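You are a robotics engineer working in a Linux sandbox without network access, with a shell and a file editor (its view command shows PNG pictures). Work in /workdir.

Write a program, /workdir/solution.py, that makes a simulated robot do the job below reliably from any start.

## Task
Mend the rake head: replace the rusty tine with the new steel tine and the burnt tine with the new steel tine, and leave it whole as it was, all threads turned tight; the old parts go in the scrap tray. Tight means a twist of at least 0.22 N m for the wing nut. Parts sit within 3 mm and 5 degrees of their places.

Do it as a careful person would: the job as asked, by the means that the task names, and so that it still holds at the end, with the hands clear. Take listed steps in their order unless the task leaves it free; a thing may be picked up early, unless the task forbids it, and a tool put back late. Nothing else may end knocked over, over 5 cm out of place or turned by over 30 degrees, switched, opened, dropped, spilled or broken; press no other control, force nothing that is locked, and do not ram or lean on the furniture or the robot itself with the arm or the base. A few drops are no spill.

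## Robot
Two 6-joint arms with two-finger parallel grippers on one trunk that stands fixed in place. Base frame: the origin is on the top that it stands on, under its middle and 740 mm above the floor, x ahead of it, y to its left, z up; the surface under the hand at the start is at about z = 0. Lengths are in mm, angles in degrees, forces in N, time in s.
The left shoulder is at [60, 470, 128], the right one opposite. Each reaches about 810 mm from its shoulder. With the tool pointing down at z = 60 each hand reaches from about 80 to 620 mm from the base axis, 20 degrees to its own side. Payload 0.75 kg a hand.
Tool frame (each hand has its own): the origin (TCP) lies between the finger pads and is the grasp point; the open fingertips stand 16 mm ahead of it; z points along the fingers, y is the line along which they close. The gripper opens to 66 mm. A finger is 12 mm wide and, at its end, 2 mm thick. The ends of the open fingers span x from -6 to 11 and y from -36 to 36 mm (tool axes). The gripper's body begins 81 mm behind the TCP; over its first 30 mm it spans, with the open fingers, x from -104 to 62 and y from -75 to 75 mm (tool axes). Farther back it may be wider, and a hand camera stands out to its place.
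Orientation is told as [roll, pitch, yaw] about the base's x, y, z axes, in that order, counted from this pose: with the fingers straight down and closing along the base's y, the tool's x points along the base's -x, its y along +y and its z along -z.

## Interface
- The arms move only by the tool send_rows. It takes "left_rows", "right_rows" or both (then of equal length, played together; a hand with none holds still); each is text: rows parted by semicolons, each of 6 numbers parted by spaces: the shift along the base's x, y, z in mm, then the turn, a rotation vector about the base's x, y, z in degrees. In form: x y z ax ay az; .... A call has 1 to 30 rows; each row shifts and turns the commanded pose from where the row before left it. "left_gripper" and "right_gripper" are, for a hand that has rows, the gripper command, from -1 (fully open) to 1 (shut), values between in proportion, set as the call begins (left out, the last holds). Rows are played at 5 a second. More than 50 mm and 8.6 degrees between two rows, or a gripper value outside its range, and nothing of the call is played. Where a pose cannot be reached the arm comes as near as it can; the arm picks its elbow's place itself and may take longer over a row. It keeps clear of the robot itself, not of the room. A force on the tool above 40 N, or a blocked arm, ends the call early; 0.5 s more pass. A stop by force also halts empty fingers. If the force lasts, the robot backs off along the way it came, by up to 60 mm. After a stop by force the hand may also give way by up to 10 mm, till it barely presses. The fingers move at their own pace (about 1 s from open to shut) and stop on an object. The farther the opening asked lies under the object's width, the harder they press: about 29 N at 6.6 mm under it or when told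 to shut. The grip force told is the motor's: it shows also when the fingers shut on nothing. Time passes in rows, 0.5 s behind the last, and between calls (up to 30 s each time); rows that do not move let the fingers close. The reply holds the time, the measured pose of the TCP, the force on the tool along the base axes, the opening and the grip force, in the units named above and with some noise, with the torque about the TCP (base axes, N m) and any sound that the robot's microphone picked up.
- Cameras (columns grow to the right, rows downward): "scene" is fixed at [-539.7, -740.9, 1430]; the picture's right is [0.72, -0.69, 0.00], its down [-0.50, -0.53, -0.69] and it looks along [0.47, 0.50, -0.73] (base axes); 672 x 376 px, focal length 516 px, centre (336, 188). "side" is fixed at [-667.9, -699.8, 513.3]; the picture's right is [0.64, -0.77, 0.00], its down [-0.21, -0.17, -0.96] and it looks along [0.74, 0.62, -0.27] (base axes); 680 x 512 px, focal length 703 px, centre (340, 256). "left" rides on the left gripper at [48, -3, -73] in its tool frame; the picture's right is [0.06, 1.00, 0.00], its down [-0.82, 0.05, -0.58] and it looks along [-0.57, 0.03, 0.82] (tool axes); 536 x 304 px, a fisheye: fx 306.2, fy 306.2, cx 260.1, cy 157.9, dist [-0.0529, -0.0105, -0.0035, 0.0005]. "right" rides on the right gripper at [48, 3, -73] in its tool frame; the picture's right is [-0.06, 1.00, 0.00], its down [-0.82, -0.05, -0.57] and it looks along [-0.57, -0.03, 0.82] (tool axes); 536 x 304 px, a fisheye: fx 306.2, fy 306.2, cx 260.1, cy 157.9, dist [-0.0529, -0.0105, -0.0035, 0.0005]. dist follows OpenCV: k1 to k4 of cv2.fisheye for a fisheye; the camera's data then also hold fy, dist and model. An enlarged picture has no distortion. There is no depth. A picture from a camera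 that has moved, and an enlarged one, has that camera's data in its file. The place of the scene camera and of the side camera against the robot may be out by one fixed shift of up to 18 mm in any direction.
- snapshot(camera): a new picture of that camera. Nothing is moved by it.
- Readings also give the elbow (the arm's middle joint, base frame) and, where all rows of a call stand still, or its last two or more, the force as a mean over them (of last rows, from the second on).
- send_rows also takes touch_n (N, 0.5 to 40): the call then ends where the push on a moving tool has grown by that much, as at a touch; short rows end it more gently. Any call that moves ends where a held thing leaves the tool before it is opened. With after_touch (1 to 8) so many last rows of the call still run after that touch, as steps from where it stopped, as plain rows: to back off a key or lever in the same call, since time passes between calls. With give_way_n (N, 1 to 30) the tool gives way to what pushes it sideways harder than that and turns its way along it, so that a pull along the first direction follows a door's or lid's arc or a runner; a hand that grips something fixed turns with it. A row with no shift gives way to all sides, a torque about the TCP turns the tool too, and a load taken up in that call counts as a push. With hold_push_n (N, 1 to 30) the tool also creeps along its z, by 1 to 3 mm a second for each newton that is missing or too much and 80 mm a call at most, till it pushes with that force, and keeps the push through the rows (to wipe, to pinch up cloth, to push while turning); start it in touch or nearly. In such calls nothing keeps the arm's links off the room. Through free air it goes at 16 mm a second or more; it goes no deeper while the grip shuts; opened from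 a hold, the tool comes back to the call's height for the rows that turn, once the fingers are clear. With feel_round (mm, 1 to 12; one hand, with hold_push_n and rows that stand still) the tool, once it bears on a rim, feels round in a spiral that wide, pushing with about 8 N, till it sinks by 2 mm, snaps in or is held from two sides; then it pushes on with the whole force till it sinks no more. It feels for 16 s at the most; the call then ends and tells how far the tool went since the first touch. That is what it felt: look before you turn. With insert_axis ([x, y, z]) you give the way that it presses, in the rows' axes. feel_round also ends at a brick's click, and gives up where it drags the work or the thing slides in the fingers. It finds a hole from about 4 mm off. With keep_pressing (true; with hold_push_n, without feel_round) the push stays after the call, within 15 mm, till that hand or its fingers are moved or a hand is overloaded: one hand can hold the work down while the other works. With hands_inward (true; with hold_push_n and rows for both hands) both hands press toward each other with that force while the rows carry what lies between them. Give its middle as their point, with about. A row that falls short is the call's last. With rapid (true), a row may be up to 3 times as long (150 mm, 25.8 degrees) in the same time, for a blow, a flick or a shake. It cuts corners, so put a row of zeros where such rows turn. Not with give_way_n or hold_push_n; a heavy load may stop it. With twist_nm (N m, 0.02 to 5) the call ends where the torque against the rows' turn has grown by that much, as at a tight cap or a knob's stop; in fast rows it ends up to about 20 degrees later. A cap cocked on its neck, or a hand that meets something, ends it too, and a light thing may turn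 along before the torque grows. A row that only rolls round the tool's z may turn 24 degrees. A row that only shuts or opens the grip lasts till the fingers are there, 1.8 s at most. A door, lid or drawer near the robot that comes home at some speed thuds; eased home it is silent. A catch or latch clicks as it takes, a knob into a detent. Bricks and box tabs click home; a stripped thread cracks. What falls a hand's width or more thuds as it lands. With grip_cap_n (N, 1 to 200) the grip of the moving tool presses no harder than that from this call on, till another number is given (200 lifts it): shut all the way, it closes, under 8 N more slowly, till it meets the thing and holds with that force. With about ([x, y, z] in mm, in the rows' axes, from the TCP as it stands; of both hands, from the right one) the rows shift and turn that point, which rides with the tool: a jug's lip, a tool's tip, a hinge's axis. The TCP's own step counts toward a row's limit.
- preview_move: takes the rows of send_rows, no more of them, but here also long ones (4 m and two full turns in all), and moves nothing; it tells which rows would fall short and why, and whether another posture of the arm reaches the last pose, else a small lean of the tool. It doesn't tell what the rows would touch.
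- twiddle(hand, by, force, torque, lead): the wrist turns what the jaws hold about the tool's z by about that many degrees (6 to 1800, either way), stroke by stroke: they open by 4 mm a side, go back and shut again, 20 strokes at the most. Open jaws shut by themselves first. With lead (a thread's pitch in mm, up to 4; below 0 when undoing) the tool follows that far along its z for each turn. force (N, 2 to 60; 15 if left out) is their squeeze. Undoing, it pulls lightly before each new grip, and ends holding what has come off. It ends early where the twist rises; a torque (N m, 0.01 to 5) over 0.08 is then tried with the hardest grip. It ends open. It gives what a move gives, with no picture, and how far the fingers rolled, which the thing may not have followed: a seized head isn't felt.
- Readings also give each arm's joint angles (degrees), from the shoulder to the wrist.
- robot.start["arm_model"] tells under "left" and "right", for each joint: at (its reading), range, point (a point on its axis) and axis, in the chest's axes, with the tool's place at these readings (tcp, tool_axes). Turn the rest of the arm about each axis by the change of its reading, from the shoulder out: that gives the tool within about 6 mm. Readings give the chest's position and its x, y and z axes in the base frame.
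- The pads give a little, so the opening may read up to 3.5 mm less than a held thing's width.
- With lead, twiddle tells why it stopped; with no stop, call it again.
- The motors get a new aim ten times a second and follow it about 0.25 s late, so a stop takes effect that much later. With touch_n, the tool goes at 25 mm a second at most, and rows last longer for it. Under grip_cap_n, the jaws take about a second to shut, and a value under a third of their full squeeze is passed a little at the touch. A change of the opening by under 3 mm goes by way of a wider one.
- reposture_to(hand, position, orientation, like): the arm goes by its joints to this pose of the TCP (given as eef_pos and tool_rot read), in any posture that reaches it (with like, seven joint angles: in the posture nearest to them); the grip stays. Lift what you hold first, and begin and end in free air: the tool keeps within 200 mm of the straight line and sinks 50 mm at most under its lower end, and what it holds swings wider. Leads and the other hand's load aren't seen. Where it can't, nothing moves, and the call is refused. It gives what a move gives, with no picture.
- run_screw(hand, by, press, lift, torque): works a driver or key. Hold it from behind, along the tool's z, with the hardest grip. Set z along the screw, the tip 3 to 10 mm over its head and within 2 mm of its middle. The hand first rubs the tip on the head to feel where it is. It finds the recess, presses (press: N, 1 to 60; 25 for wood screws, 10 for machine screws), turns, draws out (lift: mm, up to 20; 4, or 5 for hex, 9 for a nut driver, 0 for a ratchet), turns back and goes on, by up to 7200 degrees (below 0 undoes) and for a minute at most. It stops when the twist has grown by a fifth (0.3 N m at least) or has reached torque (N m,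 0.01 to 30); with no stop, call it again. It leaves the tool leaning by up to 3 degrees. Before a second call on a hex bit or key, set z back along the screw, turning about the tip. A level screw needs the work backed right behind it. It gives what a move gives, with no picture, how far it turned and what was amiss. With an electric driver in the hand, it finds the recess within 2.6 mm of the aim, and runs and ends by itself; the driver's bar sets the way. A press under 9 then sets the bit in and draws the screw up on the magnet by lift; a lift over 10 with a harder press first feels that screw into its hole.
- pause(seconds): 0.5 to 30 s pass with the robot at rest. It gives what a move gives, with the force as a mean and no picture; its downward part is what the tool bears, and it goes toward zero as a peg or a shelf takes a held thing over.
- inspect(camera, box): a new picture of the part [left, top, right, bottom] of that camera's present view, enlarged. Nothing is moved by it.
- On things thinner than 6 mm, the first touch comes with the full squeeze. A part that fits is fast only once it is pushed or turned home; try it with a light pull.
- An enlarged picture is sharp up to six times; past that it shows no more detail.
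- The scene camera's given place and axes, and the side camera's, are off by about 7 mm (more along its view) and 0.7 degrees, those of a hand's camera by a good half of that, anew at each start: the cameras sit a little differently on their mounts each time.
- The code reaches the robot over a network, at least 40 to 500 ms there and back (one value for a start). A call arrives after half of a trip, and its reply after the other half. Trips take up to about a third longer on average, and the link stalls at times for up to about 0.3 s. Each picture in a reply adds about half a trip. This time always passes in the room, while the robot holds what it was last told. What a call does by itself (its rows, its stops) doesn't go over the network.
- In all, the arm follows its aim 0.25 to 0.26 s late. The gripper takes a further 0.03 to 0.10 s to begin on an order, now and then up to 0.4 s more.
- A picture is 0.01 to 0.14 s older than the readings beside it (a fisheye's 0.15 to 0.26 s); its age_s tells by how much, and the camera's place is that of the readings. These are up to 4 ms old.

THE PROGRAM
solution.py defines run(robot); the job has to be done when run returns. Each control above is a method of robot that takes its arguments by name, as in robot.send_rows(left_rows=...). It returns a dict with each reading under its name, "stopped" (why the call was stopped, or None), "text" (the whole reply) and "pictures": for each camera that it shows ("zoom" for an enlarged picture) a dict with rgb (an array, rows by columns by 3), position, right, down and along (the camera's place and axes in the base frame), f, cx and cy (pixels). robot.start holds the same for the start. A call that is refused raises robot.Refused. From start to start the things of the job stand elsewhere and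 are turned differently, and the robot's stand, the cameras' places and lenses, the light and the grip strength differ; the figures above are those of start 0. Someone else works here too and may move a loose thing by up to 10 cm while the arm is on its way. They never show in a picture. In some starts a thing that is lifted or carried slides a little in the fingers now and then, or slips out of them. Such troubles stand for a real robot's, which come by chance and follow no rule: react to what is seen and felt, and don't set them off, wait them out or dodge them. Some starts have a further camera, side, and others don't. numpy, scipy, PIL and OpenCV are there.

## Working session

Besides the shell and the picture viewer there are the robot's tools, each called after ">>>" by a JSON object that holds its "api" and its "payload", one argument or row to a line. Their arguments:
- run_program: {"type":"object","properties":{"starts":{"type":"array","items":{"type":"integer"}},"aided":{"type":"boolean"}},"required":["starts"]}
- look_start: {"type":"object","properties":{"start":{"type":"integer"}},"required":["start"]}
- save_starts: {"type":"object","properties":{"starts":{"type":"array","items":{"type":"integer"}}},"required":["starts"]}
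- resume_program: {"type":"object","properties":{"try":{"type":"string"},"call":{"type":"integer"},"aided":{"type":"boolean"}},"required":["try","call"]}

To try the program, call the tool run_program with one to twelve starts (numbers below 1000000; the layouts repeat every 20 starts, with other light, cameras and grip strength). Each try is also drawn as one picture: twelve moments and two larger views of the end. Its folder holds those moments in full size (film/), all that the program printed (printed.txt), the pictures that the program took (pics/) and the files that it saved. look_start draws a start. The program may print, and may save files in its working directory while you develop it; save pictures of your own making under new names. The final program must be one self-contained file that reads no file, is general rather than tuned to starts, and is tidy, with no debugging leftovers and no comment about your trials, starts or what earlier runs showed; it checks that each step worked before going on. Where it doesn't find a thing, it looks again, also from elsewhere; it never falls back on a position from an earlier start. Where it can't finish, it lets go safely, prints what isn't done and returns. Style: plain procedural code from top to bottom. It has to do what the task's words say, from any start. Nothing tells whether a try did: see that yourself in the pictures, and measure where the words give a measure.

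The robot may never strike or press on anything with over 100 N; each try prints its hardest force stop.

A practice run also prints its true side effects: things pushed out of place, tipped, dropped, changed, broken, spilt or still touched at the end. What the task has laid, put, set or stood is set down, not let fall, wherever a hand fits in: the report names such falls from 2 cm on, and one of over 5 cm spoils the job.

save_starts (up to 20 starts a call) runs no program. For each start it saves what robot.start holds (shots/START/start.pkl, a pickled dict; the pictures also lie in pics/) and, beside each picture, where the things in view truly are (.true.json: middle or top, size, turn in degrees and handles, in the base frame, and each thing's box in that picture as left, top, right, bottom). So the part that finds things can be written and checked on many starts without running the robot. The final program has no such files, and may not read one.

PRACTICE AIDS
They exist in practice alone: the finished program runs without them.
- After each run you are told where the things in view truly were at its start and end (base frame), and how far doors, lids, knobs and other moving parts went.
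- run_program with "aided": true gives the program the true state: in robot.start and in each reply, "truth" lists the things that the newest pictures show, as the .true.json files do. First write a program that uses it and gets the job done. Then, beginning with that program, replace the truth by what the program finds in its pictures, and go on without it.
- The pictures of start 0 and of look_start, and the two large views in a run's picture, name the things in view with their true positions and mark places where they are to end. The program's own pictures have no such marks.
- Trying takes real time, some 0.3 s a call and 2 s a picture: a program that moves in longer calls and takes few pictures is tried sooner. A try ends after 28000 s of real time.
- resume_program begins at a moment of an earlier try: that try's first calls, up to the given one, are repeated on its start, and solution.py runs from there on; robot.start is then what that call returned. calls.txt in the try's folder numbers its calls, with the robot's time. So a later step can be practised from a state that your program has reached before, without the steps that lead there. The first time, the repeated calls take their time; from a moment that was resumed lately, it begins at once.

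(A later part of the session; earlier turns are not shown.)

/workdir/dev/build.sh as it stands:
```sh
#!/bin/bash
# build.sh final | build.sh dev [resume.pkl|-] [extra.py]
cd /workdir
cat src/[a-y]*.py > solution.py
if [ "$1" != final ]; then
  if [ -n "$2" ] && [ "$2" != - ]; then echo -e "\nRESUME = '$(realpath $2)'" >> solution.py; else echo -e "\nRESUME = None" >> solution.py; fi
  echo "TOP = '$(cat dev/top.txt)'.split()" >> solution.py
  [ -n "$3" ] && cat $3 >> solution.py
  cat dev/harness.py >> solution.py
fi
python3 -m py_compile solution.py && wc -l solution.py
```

```bash
cd /workdir; ls; wc -l src/*.py dev/*.py dev/*.txt dev/build.sh; cat src/a_base.py src/a_shapes.py
```

```text
__pycache__
dev
mont.py
pics
runs
shots
solution.py
src
start0
summ.py
    86 src/a_base.py
   114 src/a_shapes.py
   174 src/b_model.py
   341 src/c_sight.py
   233 src/d_move.py
   120 src/e_bearings.py
   218 src/f_nuts.py
   130 src/g_strip.py
   191 src/h_tines.py
    16 src/y_run.py
    66 dev/base.py
    31 dev/cal.py
    23 dev/e1.py
    19 dev/e2.py
    28 dev/e3.py
    19 dev/e4.py
    17 dev/e5.py
    23 dev/e6.py
     5 dev/ed.py
    42 dev/fing.py
     5 dev/fr.py
    21 dev/fr2.py
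    24 dev/fr3.py
    12 dev/fr4.py
    40 dev/geo.py
   100 dev/harness.py
    30 dev/kin.py
    55 dev/lib1.py
    47 dev/off.py
    14 dev/plot.py
    16 dev/pnp.py
    13 dev/reach.py
    22 dev/t1.py
    15 dev/t10.py
    12 dev/t11.py
    26 dev/t2.py
    14 dev/t3.py
     7 dev/t4.py
    45 dev/t5.py
     5 dev/t6.py
    10 dev/t7.py
    15 dev/t8.py
    15 dev/t9.py
   102 dev/v.py
   110 dev/vis0.py
    17 dev/x_tine.py
     1 dev/top.txt
    11 dev/build.sh
  2700 total
"""Mends the rake head: wing nuts off, keeper strip off, two tines changed, strip on, nuts tight.

Lengths are in mm, angles in degrees, poses are 4 x 4 matrices in the base frame. One Kalman filter
holds the errors of the joint readings, the cameras' mounts and the poses of all things. It is fed
by the edges that the hand cameras see, and every move is made in its corrected coordinates.
"""
import cv2
import numpy as np
from scipy.linalg import block_diag
from scipy.ndimage import gaussian_filter1d
from scipy.spatial.transform import Rotation

HANDS = ('left', 'right')
JOINTS = [0, 1, 3, 4, 5, 6]
RAD = np.pi / 180
UP = np.array([0., 0., 1.])
DOWN = np.diag([-1., 1., -1.])

WORLD = {}  # the robot, its last reading, and the filter's state and covariance
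ARM = {}    # for each hand: its model, angles, commanded pose and friction
THING = {}  # for each thing: its shape, what carries it, its pose on that, its slot in the state


# ---------------------------------------------------------------- geometry

def rot(vector):
    return cv2.Rodrigues(np.asarray(vector, float) * RAD)[0]


def rotvec(rotation):
    return Rotation.from_matrix(rotation).as_rotvec(degrees=True)


def frame(position=(0, 0, 0), rotation=np.eye(3)):
    pose = np.eye(4)
    pose[:3, :3], pose[:3, 3] = rotation, position
    return pose


def apply(pose, points):
    return np.asarray(points, float) @ pose[:3, :3].T + pose[:3, 3]


def inverse(pose):
    return frame(-pose[:3, 3] @ pose[:3, :3], pose[:3, :3].T)


def skew(v):
    return np.array([[0, -v[2], v[1]], [v[2], 0, -v[0]], [-v[1], v[0], 0]])


def norm(vectors):
    return np.linalg.norm(vectors, axis=-1)


def unit(vectors):
    return vectors / (norm(vectors)[..., None] + 1e-9)


def squared_up(rotation):
    u, _, v = np.linalg.svd(rotation)
    return u @ v


def yaw_of(pose):
    """The heading of a pose, read from its y axis so that it suits things and hands alike."""
    return np.arctan2(-pose[0, 1], pose[1, 1]) / RAD


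def tilt_of(pose):
    return np.arccos(np.clip(pose[2, 2], -1, 1)) / RAD


def upright(position, yaw=0.):
    return frame(position, rot(UP * yaw))


def raised(pose, height):
    return frame(UP * height) @ pose


def gap(pose, goal):
    """The shift and the turn that lead from a pose to a goal."""
    return np.r_[goal[:3, 3] - pose[:3, 3], rotvec(goal[:3, :3] @ pose[:3, :3].T)]


# ---------------------------------------------------------------- the shapes of the things

TABLE, GREEN, TAN, BROWN, RED, UNKNOWN = range(6)
CHROMA = np.array([[-.22, .22], [-.38, -.2], [.2, -.42], [.42, -.5], [.75, -.05], [0, 0]])  # log R/G, log B/G

STUDS = (-160, 0, 160)
TINE_HOLES = range(-180, 181, 40)
BEAM_TOP, STRIP_SEAT, NUT_SEAT, STUD_TOP = 108, 120, 134, 148
TINE_LENGTH, HEAD_HEIGHT, HEAD_WIDTH = 97, 12, 13
TRAY_FLOOR = 4
STRIP_WIDTH, STRIP_HEIGHT, NUT_SPAN, PITCH = 30, 14, 40, 1.25


def outline(corners, spacing, *more):
    """Samples (point, direction, and whatever more is given) along a line of corners."""
    rows = []
    for a, b in zip(np.array(corners[:-1], float), np.array(corners[1:], float)):
        count = max(1, round(norm(b - a) / spacing))
        rows += [[*a + (b - a) * (i + .5) / count, *unit(b - a), *more] for i in range(count)]
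    return rows


def rectangle(x0, x1, y0, y1, z):
    return [(x0, y0, z), (x0, y1, z), (x1, y1, z), (x1, y0, z), (x0, y0, z)]


def lathe(profile, rims):
    """The contour of a turned part, from its (radius, height) profile and the corners that show as rims.

    A sample shows while the cosine between its facing and the way to the eye is within its two bounds.
    """
    rows = []
    for i, ((r0, z0), (r1, z1)) in enumerate(zip(profile, profile[1:])):
        for angle in np.arange(0, 360, 10):
            turn = rot(UP * angle)
            facing = turn @ unit(np.array([z0 - z1, 0., r1 - r0]))
            rows += outline([turn @ (r0, 0, z0), turn @ (r1, 0, z1)], 1.5, *facing, -.07, .07)
            rows += [[*turn @ (profile[k][0], 0, profile[k][1]), *turn[:, 1], *facing, 0, 1]
                     for k in (i, i + 1) if rims.get(k) in (i, 'both')]
    return rows


def wings(profile, half):
    """The contour of two flat wings along y, from their (radius, height) profile and half thickness."""
    rows = []
    for side in (-1, 1):
        for x in (-half, half):
            rows += outline([(x, side * r, z) for r, z in profile], 1.2, np.sign(x), 0, 0, 0, 1)
        for (r0, z0), (r1, z1) in zip(profile, profile[1:]):
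            corners = [(-half, side * r0, z0), (-half, side * r1, z1), (half, side * r1, z1), (half, side * r0, z0)]
            rows += outline(corners + corners[:1], 1.5, *unit(np.array([0., side * (z0 - z1), r1 - r0])), .1, 1)
    return rows


def mirrored(boxes):
    return [box for k, x0, x1, y0, y1, z0, z1 in boxes
            for box in ((k, x0, x1, y0, y1, z0, z1), (k, x0, x1, -y1, -y0, z0, z1))]


def shape(boxes, contour=(), patches=()):
    """Boxes are (colour, x0, x1, y0, y1, z0, z1); those of a known colour give edges.

    Patches are (colour, x0, x1, y0, y1, z): flat faces by which the thing is told from afar.
    """
    edges, hull = [], []
    for colour, x0, x1, y0, y1, z0, z1 in boxes:
        if colour != UNKNOWN:
            posts = [[(x, y, z0), (x, y, z1)] for x in (x0, x1) for y in (y0, y1)]
            for corners in posts + [rectangle(x0, x1, y0, y1, z) for z in (z0, z1)]:
                edges += outline(corners, 3.5, 0)
        hull += [(x, y, z) for x in np.linspace(x0, x1, 2 + int(x1 - x0) // 20)
                 for y in np.linspace(y0, y1, 2 + int(y1 - y0) // 20) for z in np.linspace(z0, z1, 2 + int(z1 - z0) // 30)]
    return dict(boxes=np.array(boxes, float), edges=np.array(edges), hull=np.array(hull), contour=np.array(contour),
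                patches=patches)


STAND = shape([(BROWN, -45, 45, -250, 250, 0, 12), (BROWN, 45, 154, -25, 25, 0, 12),
               (UNKNOWN, 126, 156, -27, 27, 12, 100)]
              + mirrored([(BROWN, -34.6, 34.6, 197.4, 235.3, 12, 80), (BROWN, -34.6, -21, 197.4, 235.3, 80, 99.6),
                          (BROWN, 21, 34.6, 197.4, 235.3, 80, 99.6), (BROWN, -21, 21, 221, 235.3, 80, 99.6)]),
              patches=[(GREEN, -15, 15, -205, 205, NUT_SEAT), (GREEN, 20, 150, -13, 13, 102)])
RAKE = shape([(TAN, -20, 20, -220, 220, 80, BEAM_TOP), (UNKNOWN, 20, 152, -14, 14, 80, BEAM_TOP)]
             + [(UNKNOWN, -4, 4, y - 4, y + 4, BEAM_TOP, STUD_TOP) for y in STUDS]
             + [(UNKNOWN, -6.5, 6.5, y - 6.5, y + 6.5, BEAM_TOP, STRIP_SEAT - .1) for y in TINE_HOLES]
             + [(UNKNOWN, -4, 4, y - 4, y + 4, 23, 80) for y in TINE_HOLES])
STRIP = shape([(GREEN, -15, 15, -205, 205, 0, STRIP_HEIGHT)], patches=[(GREEN, -15, 15, -205, 205, 10)])
STRIP_END = shape([(GREEN, -15, 15, -45, 160, 0, STRIP_HEIGHT)])
BLOCK = shape([(BROWN, -45, 45, -50, 50, 0, 70)], patches=[(BROWN, -50, 50, -52, 52, 35)])
TRAY = shape(mirrored([(UNKNOWN, -75, 75, 74, 80, 0, 30)]) + [(UNKNOWN, x, x + 6, -80, 80, 0, 30) for x in (-75, 69)],
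             patches=[(RED, -78, 78, -78, 78, 16)])
HAND = shape([(UNKNOWN, -104, 62, -75, 75, -125, -81)])
TRUNK = shape([(UNKNOWN, -46, 46, -46, 46, 0, 75), (UNKNOWN, -25, 25, -25, 25, 75, 700)]
              + mirrored([(UNKNOWN, -45, 165, 365, 575, 0, 70), (UNKNOWN, -10, 130, 400, 540, 70, 250)]))
NUT = shape([(UNKNOWN, -8.5, 8.5, -8.5, 8.5, 0, 11), (UNKNOWN, -2.2, 2.2, -20, 20, 2, 21)],
            lathe([(4.6, 10.7), (8.1, 10.4), (8.4, 9.7), (8.4, 0)], {0: 0, 1: 0, 3: 2})
            + wings([(6.5, 10.7), (12.1, 20), (17, 21), (20, 17.6), (19.6, 10.8), (14, 3.8), (8.3, 2.2)], 2.15))
TINE = shape([(UNKNOWN, -6.5, 6.5, -6.5, 6.5, -HEAD_HEIGHT, 0), (UNKNOWN, -3.5, 3.5, -3.5, 3.5, -TINE_LENGTH, -HEAD_HEIGHT)],
             lathe([(5.5, 0), (6.5, -1), (6.5, -12)], {0: 0, 2: 1}) + lathe([(3.5, -22), (3.5, -81), (1.2, -97)], {2: 1}))
HOLE = shape([], lathe([(4.6, 0), (6, 0)], {0: 0}))
STUD = shape([], lathe([(2.8, 0), (2.9, 0), (4, -1.5), (4, -14)], {0: 0}))


def fingers(opening):
    """The fingers as stepped boxes, and the outline of their dark tips with the step in brightness across it."""
    rows, y = [], opening / 2 - .19
    for side in (-1, 1):
        for corners, spacing in (([(7.5, y, 16), (0, y, 16.1)], .5), ([(-1.8, y + .2, 14.1), (-12.26, y + 3.2, -14)], 2),
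                                 ([(12.8, y + 10.7, -4), (9, y + 3.85, 13.7)], 2)):
            rows += outline([(x, side * across, z) for x, across, z in corners], spacing, -side * .5)
    steps = [(UNKNOWN, -1.5 - .37 * b, 9 + .215 * b, y - .5 + .1 * a, y + 3.5 + .39 * b, 16.5 - b, 16.5 - a)
             for a, b in ((0, 4), (4, 10), (10, 18), (18, 28), (28, 40), (40, 54))]
    return dict(shape(mirrored(steps + [(UNKNOWN, -30, 22, y + 5, y + 40, -81, -37)])), tips=np.array(rows))
```

```bash
cd /workdir; cat src/b_model.py src/c_sight.py
```

```text
# ---------------------------------------------------------------- the arms and the filter

JOINT_OFFSET = [1.5, 1.5, 1.5, 2.5, 2.5, 4]  # spread of each reading's fixed error
JOINT_FLEX = [0, .8, .8, .4, .5, 0]          # ... of its error under the arm's weight
JOINT_DRIFT = [.1, .12, .15, .2, .2, .25]    # ... of what changes from posture to posture
JOINT_PLAY = [.1, .05, .05, .1, .1, .15]     # ... of what changes with the way it last turned

# The friction model of an arm: each joint's dead band, its fixed sag, its sag under weight, and a drift in height.
FRICTION_GUESS = [.27, .7, .45, .12, .25, .25] + [0, -.1, .3, 0, -1.3, .3] + [0] * 6 + [0]
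FRICTION_SPREAD = [.08, .2, .2, .06, .1, .1] + [.1, .3, .3, .1, .6, .3] + [0, .5, .5, .3, 1, 0] + [3]
FRICTION_DRIFT = [.005] * 6 + [.02, .03, .03, .02, .04, .04] + [0] * 6 + [.35]


def kinematics(hand, angles):
    """The tool's pose at these angles, and the twist that one degree of each joint gives."""
    arm, pose, twists = ARM[hand], np.eye(4), []
    for axis, point, angle in zip(arm['axes'], arm['points'], angles - arm['zero']):
        direction, turn = pose[:3, :3] @ axis, rot(axis * angle)
        twists.append([*skew(apply(pose, point)) @ direction * RAD, *direction])
        pose = pose @ frame(point - turn @ point, turn)
    return pose @ arm['tool'], np.array(twists).T


def jacobian(twists, point):
    return np.vstack([twists[:3] - skew(point) @ twists[3:] * RAD, twists[3:]])


def angles_for(hand, goal, angles):
    """The joint angles near the given ones that put the tool at the goal, or None."""
    for _ in range(25):
        pose, twists = kinematics(hand, angles)
        error = gap(pose, goal)
        if np.abs(error).max() < .005:
            return angles
        step = np.linalg.lstsq(jacobian(twists, pose[:3, 3]), error, rcond=None)[0]
        angles = angles + step * min(1, 15 / np.abs(step).max())
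    return None


def levers(hand, angles):
    """How hard the hand's weight turns each joint, as a share of the most it can."""
    pose, twists = kinematics(hand, angles)
    return jacobian(twists, apply(pose, (0, 0, -100)))[2] / RAD / 500


def misreading(hand, angles):
    """The matrix that turns an arm's part of the state into the errors of its joint readings."""
    return np.hstack([np.eye(6), np.eye(6), np.diag(levers(hand, angles)), np.diag(ARM[hand]['heading'])])


def joint_errors(hand, angles):
    return misreading(hand, angles) @ WORLD['state'][ARM[hand]['slot']]


def new_slot(spread):
    start = len(WORLD['state'])
    WORLD['state'] = np.r_[WORLD['state'], np.zeros(len(spread))]
    WORLD['cov'] = block_diag(WORLD['cov'], np.diag(np.square(spread)))
    return np.arange(start, start + len(spread))


def note(name, form, on, pose, spread=0):
    """Notes a thing afresh at a pose on its carrier (None: the table), known to within a spread."""
    slot = THING[name]['slot'] if name in THING else new_slot(np.zeros(6))
    WORLD['state'][slot] = WORLD['cov'][slot] = WORLD['cov'][:, slot] = 0
    THING[name] = dict(shape=form, on=on, pose=pose, slot=slot)
    loosen(name, spread)


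def loosen(name, spread):
    slot = THING[name]['slot']
    WORLD['cov'][slot, slot] += np.square(spread)


def hand_over(name, on, spread=0):
    """Lets another carrier take a thing where it is now."""
    note(name, THING[name]['shape'], on, inverse(pose_of(on)) @ pose_of(name), spread)


def locate(name):
    """The true pose of a hand or a thing, and the twist that each number of the state gives it."""
    state = WORLD['state']
    if name is None:
        return np.eye(4), np.zeros((6, len(state)))
    if name in HANDS:
        arm, effect = ARM[name], np.zeros((6, len(state)))
        matrix = misreading(name, arm['angles'])
        pose, twists = kinematics(name, arm['angles'] + matrix @ state[arm['slot']])
        effect[:, arm['slot']] = twists @ matrix
        return pose, effect
    thing = THING[name]
    pose, effect = locate(thing['on'])
    offset = state[thing['slot']]
    pose = pose @ thing['pose'] @ frame(offset[:3], rot(offset[3:]))
    turn = pose[:3, :3]
    effect[:, thing['slot']] += np.block([[turn, skew(pose[:3, 3]) @ turn * RAD], [0 * turn, turn]])
    return pose, effect


def pose_of(name):
    return locate(name)[0]


def memory():
    """All that the filter believes now, for recall."""
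    return WORLD['state'].copy(), WORLD['cov'].copy(), {name: dict(thing) for name, thing in THING.items()}


def recall(belief):
    WORLD['state'], WORLD['cov'] = belief[0].copy(), belief[1].copy()
    THING.clear()
    THING.update({name: dict(thing) for name, thing in belief[2].items()})


def set_read_pose(hand, pose, guess):
    """Takes in a new reading of a tool's pose; the farther it went, the less its drift is known."""
    arm = ARM[hand]
    angles = angles_for(hand, pose, guess)
    angles = guess if angles is None else angles
    moved = angles - arm['angles']
    arm['heading'] = np.clip(arm['heading'] + moved / .15, -1, 1)
    kept, slot = np.exp(-norm(moved * [1, 1, 1, .5, .5, .1]) / 60), arm['slot'][:6]
    WORLD['state'][slot] *= kept
    WORLD['cov'][slot] *= kept
    WORLD['cov'][:, slot] *= kept
    WORLD['cov'][slot, slot] += (1 - kept ** 2) * np.square(JOINT_DRIFT)
    arm['angles'] = angles


def read_pose(reading, hand):
    turn = Rotation.from_euler('xyz', reading[hand + '_tool_rot'], degrees=True).as_matrix()
    return frame(reading[hand + '_eef_pos'], turn @ DOWN)


def camera_pose(picture):
    return frame(picture['position'], squared_up(np.column_stack([picture[k] for k in ('right', 'down', 'along')])))


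def reading_of(hand, name):
    return WORLD['reading'][hand + '_' + name]


def take_reading(reading):
    WORLD['reading'] = reading
    for hand in HANDS:
        set_read_pose(hand, read_pose(reading, hand), np.array(reading_of(hand, 'joint angles'))[JOINTS])
        THING[hand + ' fingers']['shape'] = fingers(reading_of(hand, 'gripper_width'))


def set_up(robot):
    start = robot.start
    WORLD.update(robot=robot, reading=start, state=np.zeros(0), cov=np.zeros((0, 0)))
    ARM.clear()
    THING.clear()
    chest = frame(start['chest position'], squared_up(np.transpose(start['chest axes'])))
    for hand in HANDS:
        model, pose, picture = start['arm_model'][hand], read_pose(start, hand), start['pictures'][hand]
        axes, points, zero, limits = (np.array(model[k], float)[JOINTS] for k in ('axis', 'point', 'at', 'range'))
        ARM[hand] = dict(
            axes=unit(axes) @ chest[:3, :3].T, points=apply(chest, points), zero=zero, limits=limits,
            tool=chest @ frame(model['tcp'], squared_up(np.transpose(model['tool_axes']))),
            angles=zero, heading=np.zeros(6), lens=lens_of(picture), mount=inverse(pose) @ camera_pose(picture),
            friction=np.array(FRICTION_GUESS, float), friction_cov=np.diag(np.square(FRICTION_SPREAD)),
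            command=frame(pose[:3, 3], DOWN if tilt_of(pose) > 176 and abs(yaw_of(pose)) < 2 else pose[:3, :3]),
            slot=new_slot(JOINT_DRIFT + JOINT_OFFSET + JOINT_FLEX + JOINT_PLAY))
        mount = ARM[hand]['mount']
        note(hand + ' mount', shape([]), hand, frame(mount[:3, 3]), [4, 4, 6, .5, .5, .5])
        note(hand + ' camera', shape([]), hand + ' mount', frame(rotation=mount[:3, :3]))
        note(hand + ' body', HAND, hand, frame())
        note(hand + ' fingers', fingers(66), hand, frame())
    note('trunk', TRUNK, None, frame())
    take_reading(start)


# ---------------------------------------------------------------- pictures

def lens_of(picture):
    return dict(f=picture['f'], centre=np.array([picture['cx'], picture['cy']]) - .5, dist=picture.get('dist'),
                size=np.array(picture['rgb'].shape[1::-1]))


def fisheye(angle, k):
    s = angle * angle
    return 1 + s * (k[0] + s * (k[1] + s * (k[2] + s * k[3])))


def project(view, points):
    q = apply(inverse(view['pose']), points)
    if view['dist'] is None:
        scale = 1 / np.maximum(q[..., 2], 1e-3)
    else:
        radius = norm(q[..., :2]) + 1e-9
        angle = np.arctan2(radius, q[..., 2])
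        scale = np.where(angle < 1.35, angle * fisheye(angle, view['dist']), 100) / radius
    return q[..., :2] * (scale * view['f'])[..., None] + view['centre']


def rays(view, pixels):
    plane = (pixels - view['centre']) / view['f']
    if view['dist'] is not None:
        radius = angle = norm(plane) + 1e-9
        for _ in range(6):
            angle = np.minimum(radius / fisheye(angle, view['dist']), 1.5)
        plane = plane * (np.tan(angle) / radius)[..., None]
    return unit(np.concatenate([plane, np.ones_like(plane[..., :1])], -1)) @ view['pose'][:3, :3].T


def sample(image, pixels):
    """The image at a two-dimensional array of pixel places; zero outside of it."""
    return cv2.remap(image, np.clip(pixels, -9, 9999).astype(np.float32), None, cv2.INTER_LINEAR)


def chroma(rgb):
    level = np.log(rgb + 6)
    return level[..., ::2] - level[..., 1:2]


def features(rgb):
    return np.concatenate([np.log(rgb.mean(-1, keepdims=True) + 20), chroma(rgb)], -1)


def view_of(hand, picture):
    set_read_pose(hand, camera_pose(picture) @ inverse(ARM[hand]['mount']), ARM[hand]['angles'])
    return dict(lens_of(picture), hand=hand, rgb=picture['rgb'].astype(np.float32), pose=pose_of(hand + ' camera'))


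def take(hand, around=None, width=170):
    """A new picture from a hand: the whole view, or so many pixels round a point, enlarged."""
    if around is None:
        return view_of(hand, WORLD['robot'].snapshot(camera=hand)['pictures'][hand])
    lens = dict(ARM[hand]['lens'], pose=pose_of(hand + ' camera'))
    corner = np.clip(project(lens, around) - width / 2, 0, lens['size'] - width).astype(int).tolist()
    box = corner + [corner[0] + width, corner[1] + width]
    return view_of(hand, WORLD['robot'].inspect(camera=hand, box=box)['pictures']['zoom'])


# ---------------------------------------------------------------- fitting the shapes to their edges

def solids(leave_out=()):
    """The boxes of the things, each lot with the transform that leads into its frame."""
    return {name: (inverse(pose_of(name)), thing['shape']['boxes'])
            for name, thing in THING.items() if len(thing['shape']['boxes']) and name not in leave_out}


def cast(bodies, origin, directions):
    """How far each ray goes among the bodies, the colour that it meets, and whether that faces up."""
    reach = np.where(directions[:, 2] < -1e-3, -origin[2] / np.minimum(directions[:, 2], -1e-3), np.inf)
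    colour, level = np.where(reach < 900, TABLE, UNKNOWN), np.ones(len(reach), bool)
    for into, boxes in bodies:
        local = (directions @ into[:3, :3].T + 1e-9)[:, None]
        low, high = ((boxes[:, k::2] - apply(into, origin)) / local for k in (1, 2))
        faces, leave = np.minimum(low, high), np.maximum(low, high).min(-1)
        hits = np.where((leave > faces.max(-1)) & (faces.max(-1) > 0), faces.max(-1), np.inf)
        nearer, box = hits.min(1) < reach, hits.argmin(1)
        colour = np.where(nearer, boxes[box, 0].astype(int), colour)
        level = np.where(nearer, faces[np.arange(len(box)), box].argmax(-1) == 2, level)
        reach = np.minimum(reach, hits.min(1))
    return reach, colour, level


def visible_edges(view, name, bodies):
    """The edge samples of a thing that should show, with the change of colour expected across each.

    Side faces take on the colour of what is near them, so they count against the table only.
    """
    pose, eye = pose_of(name), view['pose'][:3, 3]
    edges = THING[name]['shape'].get('tips', THING[name]['shape']['edges'])
    local, along, brightness = edges[:, :3], edges[:, 3:6] @ pose[:3, :3].T, edges[:, 6]
    points = apply(pose, local)
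    pixels, distance = project(view, points), norm(points - eye)
    tangent = project(view, points + along / 2) - pixels
    keep = (pixels > 4).all(1) & (pixels < view['size'] - 5).all(1) & (norm(tangent) > .1 * view['f'] / distance)
    local, points, pixels, distance, brightness, tangent = (
        a[keep] for a in (local, points, pixels, distance, brightness, unit(tangent)))
    normal = tangent[:, ::-1] * [1, -1]
    others = [body for other, body in bodies.items() if other != name]
    by_colour = brightness == 0
    keep = cast(others, eye, unit(points - eye))[0] > distance - .5
    keep &= ~by_colour | (cast(bodies.values(), eye, unit(points - eye))[0] > distance - .3)
    _, (far_a, a, b, far_b), level = zip(*(cast(bodies.values(), eye, rays(view, pixels + normal * s)) for s in (-3, -.3, .3, 3)))
    keep &= ~by_colour | ((a != b) & (a != UNKNOWN) & (b != UNKNOWN) & (a == far_a) & (b == far_b)
                          & ((a == TABLE) | (b == TABLE) | (level[1] & level[2])))
    change = np.column_stack([brightness, (CHROMA[b] - CHROMA[a]) * by_colour[:, None]])
    return [a[keep] for a in (local, pixels, tangent, normal, change)]


def match_edges(view, pixels, tangent, normal, change, reach):
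    """Where each edge really lies, sought along its normal, and whether it was found."""
    steps = np.arange(-np.ceil(reach.max()) - 5, np.ceil(reach.max()) + 5.1, .5)
    line = pixels[:, None] + steps[None, :, None] * normal[:, None]
    profile = sum(sample(view['rgb'], line + k * tangent[:, None]) for k in (-1, 0, 1)) / 3
    smooth = gaussian_filter1d(profile, 1.5, axis=1)
    feature = features(smooth)
    rise, way = feature[:, 8:] - feature[:, :-8], unit(change)
    strength = (rise * way[:, None]).sum(-1) - .7 * np.abs(np.cross(rise, way[:, None])[..., 0])
    strength = strength / norm(change)[:, None]
    score = np.tanh(strength) * np.exp(-.3 * (steps[4:-4] / reach[:, None]) ** 2)
    best = np.where(np.abs(steps[4:-4]) <= reach[:, None], score, -1).argmax(1).clip(2, len(steps) - 11)
    rows = np.arange(len(best))
    window = profile[rows[:, None], best[:, None] + np.arange(-2, 11)]
    a, b = window[:, :2].mean(1), window[:, -2:].mean(1)
    by_colour = change[:, 0] == 0
    axis = unit(np.where(by_colour[:, None], unit(b) - unit(a), b - a))
    contrast = ((b - a) * axis).sum(1)
    share = (((window - a[:, None]) * axis[:, None]).sum(-1) / np.maximum(contrast, 1e-3)[:, None]).clip(-.1, 1.1)
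    offset = steps[best + 4] + (.5 - share.mean(1)) * 6.5
    found = (strength[rows, best] > .3) & (contrast > 4) & (~by_colour | (np.minimum(a.max(1), b.max(1)) > 35))
    return pixels + normal * offset[:, None], found


def linearise(view, name, local, normal):
    """The pixels of a thing's points, and how each number of the state moves them along the normals."""
    view['pose'], camera_effect = locate(view['hand'] + ' camera')
    pose, effect = locate(name)
    points = apply(pose, local)
    pixels = project(view, points)
    slope = np.column_stack([((project(view, points + step / 100) - pixels) * normal).sum(1) * 100
                             for step in np.eye(3)])
    return pixels, np.hstack([slope, np.cross(points, slope) * RAD]) @ (effect - camera_effect), norm(slope)


def gain(slopes, weights):
    """The Kalman gain for measurements with these slopes and weights."""
    cov = WORLD['cov']
    return np.linalg.solve(np.eye(len(cov)) + cov @ ((slopes.T * weights) @ slopes), cov) @ (slopes.T * weights)


def learn(slopes, errors, weights):
    factor = gain(slopes, weights)
    cov = WORLD['cov'] - factor @ slopes @ WORLD['cov']
    WORLD.update(state=WORLD['state'] + factor @ errors, cov=(cov + cov.T) / 2)


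def fit(view, names, needed=()):
    """Fits the named things to a picture. It is undone unless the needed ones were seen well.

    The errors along one edge go together, so the filter is told to grow less sure than their number suggests.
    """
    prior, share = WORLD['state'].copy(), {}
    for narrowing in (1, .6, .35, .2, .1, 0):
        view['pose'], bodies, matches = pose_of(view['hand'] + ' camera'), solids([view['hand'] + ' body', 'trunk']), {}
        for name in names:
            local, pixels, tangent, normal, change = visible_edges(view, name, bodies)
            if len(local) >= 8:
                slopes = linearise(view, name, local, normal)[1]
                spread = np.sqrt(((slopes @ WORLD['cov']) * slopes).sum(1).clip(0))
                reach = 3 + narrowing * np.minimum(3 * spread, 45)
                seen, found = match_edges(view, pixels, tangent, normal, change, reach)
                matches[name] = local, normal, seen, found, reach
        for softness in (2, 3, 4, 6) if matches else ():
            parts = []
            for name, (local, normal, seen, found, reach) in matches.items():
                pixels, slopes, scale = linearise(view, name, local, normal)
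                error, noise = ((seen - pixels) * normal).sum(1), np.hypot(.4, .15 * scale)
                width = np.maximum(reach / softness, 2 * noise)
                parts.append((slopes, error, found / (1 + (error / width) ** 2) ** 2 / (.4 * noise * width)))
                share[name] = np.mean(found & (np.abs(error) < 2 * noise))
            slopes, errors, weights = (np.concatenate(part) for part in zip(*parts))
            WORLD['state'] = prior + gain(slopes, weights) @ (errors + slopes @ (WORLD['state'] - prior))
    view.update(share=share, matches=matches)
    good = bool(matches) and all(name in matches and share[name] > .45 for name in needed)
    if good:
        learn(slopes, 0 * errors, weights / 12)
    else:
        WORLD['state'] = prior
    view['pose'] = pose_of(view['hand'] + ' camera')
    return good


def pinpoint(view, name, spread, rounds=6, floor=-1):
    """Moves a small steel part, within a spread, onto its contour in a picture; returns how well it shows.

    Whatever of it is below the floor is taken as hidden.
    """
    start, contour, spread = pose_of(name), THING[name]['shape']['contour'], np.array(spread, float)
    eye, draw = view['pose'][:3, 3], np.random.default_rng(0)
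    scale = view['f'] / norm(start[:3, 3] - eye)
    mean, width, shown = np.zeros(6), np.eye(6), 0.
    for blur in np.geomspace(.55 * scale, 1, rounds).clip(1):
        image = features(cv2.GaussianBlur(view['rgb'], None, blur))
        slopes = [cv2.Sobel(image, -1, *way) * blur / 8 for way in ((1, 0), (0, 1))]
        pose = start @ frame((mean * spread)[:3], rot((mean * spread)[3:]))
        points = apply(pose, contour[:, :3])
        facing = (contour[:, 6:9] @ pose[:3, :3].T * unit(eye - points)).sum(1)
        pixels = project(view, points)
        tangent = project(view, points + contour[:, 3:6] @ pose[:3, :3].T / 2) - pixels
        keep = (facing > contour[:, 9]) & (facing < contour[:, 10]) & (points[:, 2] > floor)
        keep &= (pixels > 2).all(1) & (pixels < view['size'] - 3).all(1)
        if keep.sum() < 12:
            return 0.
        weight, (tx, ty) = norm(tangent[keep]), unit(tangent[keep]).T[..., None]
        trials = mean + draw.normal(size=(1200, 6)) @ width.T
        turns = Rotation.from_rotvec((trials * spread)[:, 3:], degrees=True).as_matrix()
        places = project(view, apply(start, contour[keep, :3] @ turns.swapaxes(1, 2) + (trials * spread)[:, None, :3]))
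        gx, gy = (sample(slope, places) for slope in slopes)
        strength = (norm(gx * ty - gy * tx) - norm(gx * tx + gy * ty)).clip(0)
        scores = strength / (strength + .04) @ weight / weight.sum()
        best = np.argsort(.002 * (trials ** 2).sum(1) - scores)[:40]
        width = np.linalg.cholesky(1.2 * np.cov(trials[best].T) + .1 * width @ width.T)
        mean, shown = trials[best].mean(0), scores[best].mean()
    thing = THING[name]
    pose = start @ frame((mean * spread)[:3], rot((mean * spread)[3:]))
    note(name, thing['shape'], thing['on'], inverse(pose_of(thing['on'])) @ pose)
    return shown


def anchor(view, name, form, place, spread=1.5, floor=-1):
    """Pinpoints a stud or a hole of a thing and tells the filter where it shows; returns whether it does."""
    note('mark', form, name, frame(place))
    good = pinpoint(view, 'mark', [spread, spread, 0, 0, 0, 0], floor=floor) > .4
    seen = project(view, pose_of('mark')[:3, 3])
    del THING['mark']
    if good:
        pixels, slopes, scale = linearise(view, name, np.array([place, place], float), np.eye(2))
        learn(slopes, seen - pixels[0], 1 / (.15 * scale) ** 2)
        view['pose'] = pose_of(view['hand'] + ' camera')
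    return good


def look(hand, needed=()):
    """Takes a picture and fits the wooden parts and the open fingers; view['good'] tells if the needed ones showed."""
    view, names = take(hand), [name for name, thing in THING.items() if len(thing['shape']['edges'])]
    view['good'] = fit(view, names + [hand + ' fingers'] * (reading_of(hand, 'grasp_force') < 3), needed)
    return view


# ---------------------------------------------------------------- finding things from afar

def colour_map(view, colour):
    """1 where a picture has the colour, -1 where it has another, 0 where it is too dark to tell."""
    rgb = cv2.GaussianBlur(view['rgb'], None, 1)
    nearest = norm(chroma(rgb)[:, :, None] - CHROMA).argmin(-1)
    same = np.isin(nearest, [TAN, BROWN] if colour == BROWN else [colour])
    return np.where(rgb.max(-1) < 45, 0, 2 * same - 1).astype(np.float32)


def table_grid(height, step):
    x, y = np.meshgrid(np.arange(0, 600, step), np.arange(-700, 700, step), indexing='ij')
    return np.stack([x, y, np.full(x.shape, float(height))], -1)


def distance_to(bodies, points):
    """How far each point is from the nearest of the bodies."""
    least = np.full(points.shape[:-1], np.inf)
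    for into, boxes in bodies:
        local = apply(into, points)[..., None, :]
        least = np.minimum(least, norm(np.maximum(boxes[:, 1::2] - local, local - boxes[:, 2::2]).clip(0)).min(-1))
    return least


def search(view, name, form, yaws, step=4):
    """The upright pose on the table at which a shape's patches best meet a picture's colours, or None."""
    places = table_grid(0, step)
    scores = np.zeros((len(yaws), *places.shape[:2]), np.float32)
    others = solids([n for n in THING if carrier_of(n) in (name, *HANDS)])
    for weight, (colour, x0, x1, y0, y1, height) in zip((1, .25), form['patches']):
        evidence = sample(colour_map(view, colour), project(view, table_grid(height, step)))
        half = int(np.hypot(max(-x0, x1), max(-y0, y1)) + 20) // step
        cells = np.stack(np.meshgrid(*[np.arange(-half, half + 1) * step] * 2, [0], indexing='ij'), -1)[:, :, 0]
        for score, yaw in zip(scores, yaws):
            local = cells @ rot(UP * yaw)
            outside = np.maximum(np.array([x0, y0]) - local[..., :2], local[..., :2] - [x1, y1]).max(-1)
            inner, ring = outside < 0, (outside > step) & (outside < 18)
            kernel = (inner / inner.sum() - .7 * ring / ring.sum()).astype(np.float32)
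            score += weight * cv2.filter2D(evidence, -1, kernel, borderType=cv2.BORDER_CONSTANT)
    scores[:, distance_to(others.values(), places) < 25] = -1
    turn, i, j = np.unravel_index(scores.argmax(), scores.shape)
    return upright(places[i, j], yaws[turn]) if scores.max() > .65 else None


def carrier_of(name):
    """The hand or the thing on the table that a thing rests on in the end."""
    return name if name in HANDS or THING[name]['on'] is None else carrier_of(THING[name]['on'])


def sighted(view, name, seen):
    """Tells the filter that a picture shows a thing at about this place and heading."""
    pose, effect = locate(name)
    slopes = jacobian(effect - locate(view['hand'] + ' camera')[1], pose[:3, 3])[[0, 1, 5]]
    learn(slopes, gap(pose, seen)[[0, 1, 5]], 1 / np.square([6, 6, 2]))
    view['pose'] = pose_of(view['hand'] + ' camera')


def find_fingers(view):
    """Finds where a camera really sits on its hand, from the dark tips of the fingers; returns whether they show."""
    before, name, slot = memory(), view['hand'] + ' fingers', THING[view['hand'] + ' mount']['slot'][:3]
    local, _, _, normal, change = visible_edges(view, name, {})
    grid = np.meshgrid(np.arange(-14, 14, .8), np.arange(-14, 14, .8), np.arange(-24, 24, 2))
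    shifts = np.stack(grid, -1).reshape(-1, 3) @ ARM[view['hand']]['mount'][:3, :3].T
    pixels = project(view, apply(pose_of(name), local - shifts[:, None]))
    level = features(cv2.GaussianBlur(view['rgb'], None, 1))[..., 0]
    rise = (sample(level, pixels + 2 * normal) - sample(level, pixels - 2 * normal)) / change[:, 0]
    learn(np.eye(len(WORLD['state']))[slot], shifts[np.tanh(rise).mean(1).argmax()], np.full(3, 2.))
    if fit(view, [name], [name]) and view['share'][name] > .75:
        return True
    recall(before)
    return False


def best_fit(view, names, guesses):
    """Fits things from each of several guesses at the first one's pose; keeps the best, if any is good."""
    before = memory()
    score, belief = .6, before
    for guess in guesses:
        sighted(view, names[0], guess)
        if fit(view, names, names[:1]) and view['share'][names[0]] > score:
            score, belief = view['share'][names[0]], memory()
        recall(before)
        if score > .88:
            break
    recall(belief)
    view['pose'] = pose_of(view['hand'] + ' camera')
    return belief is not before
```

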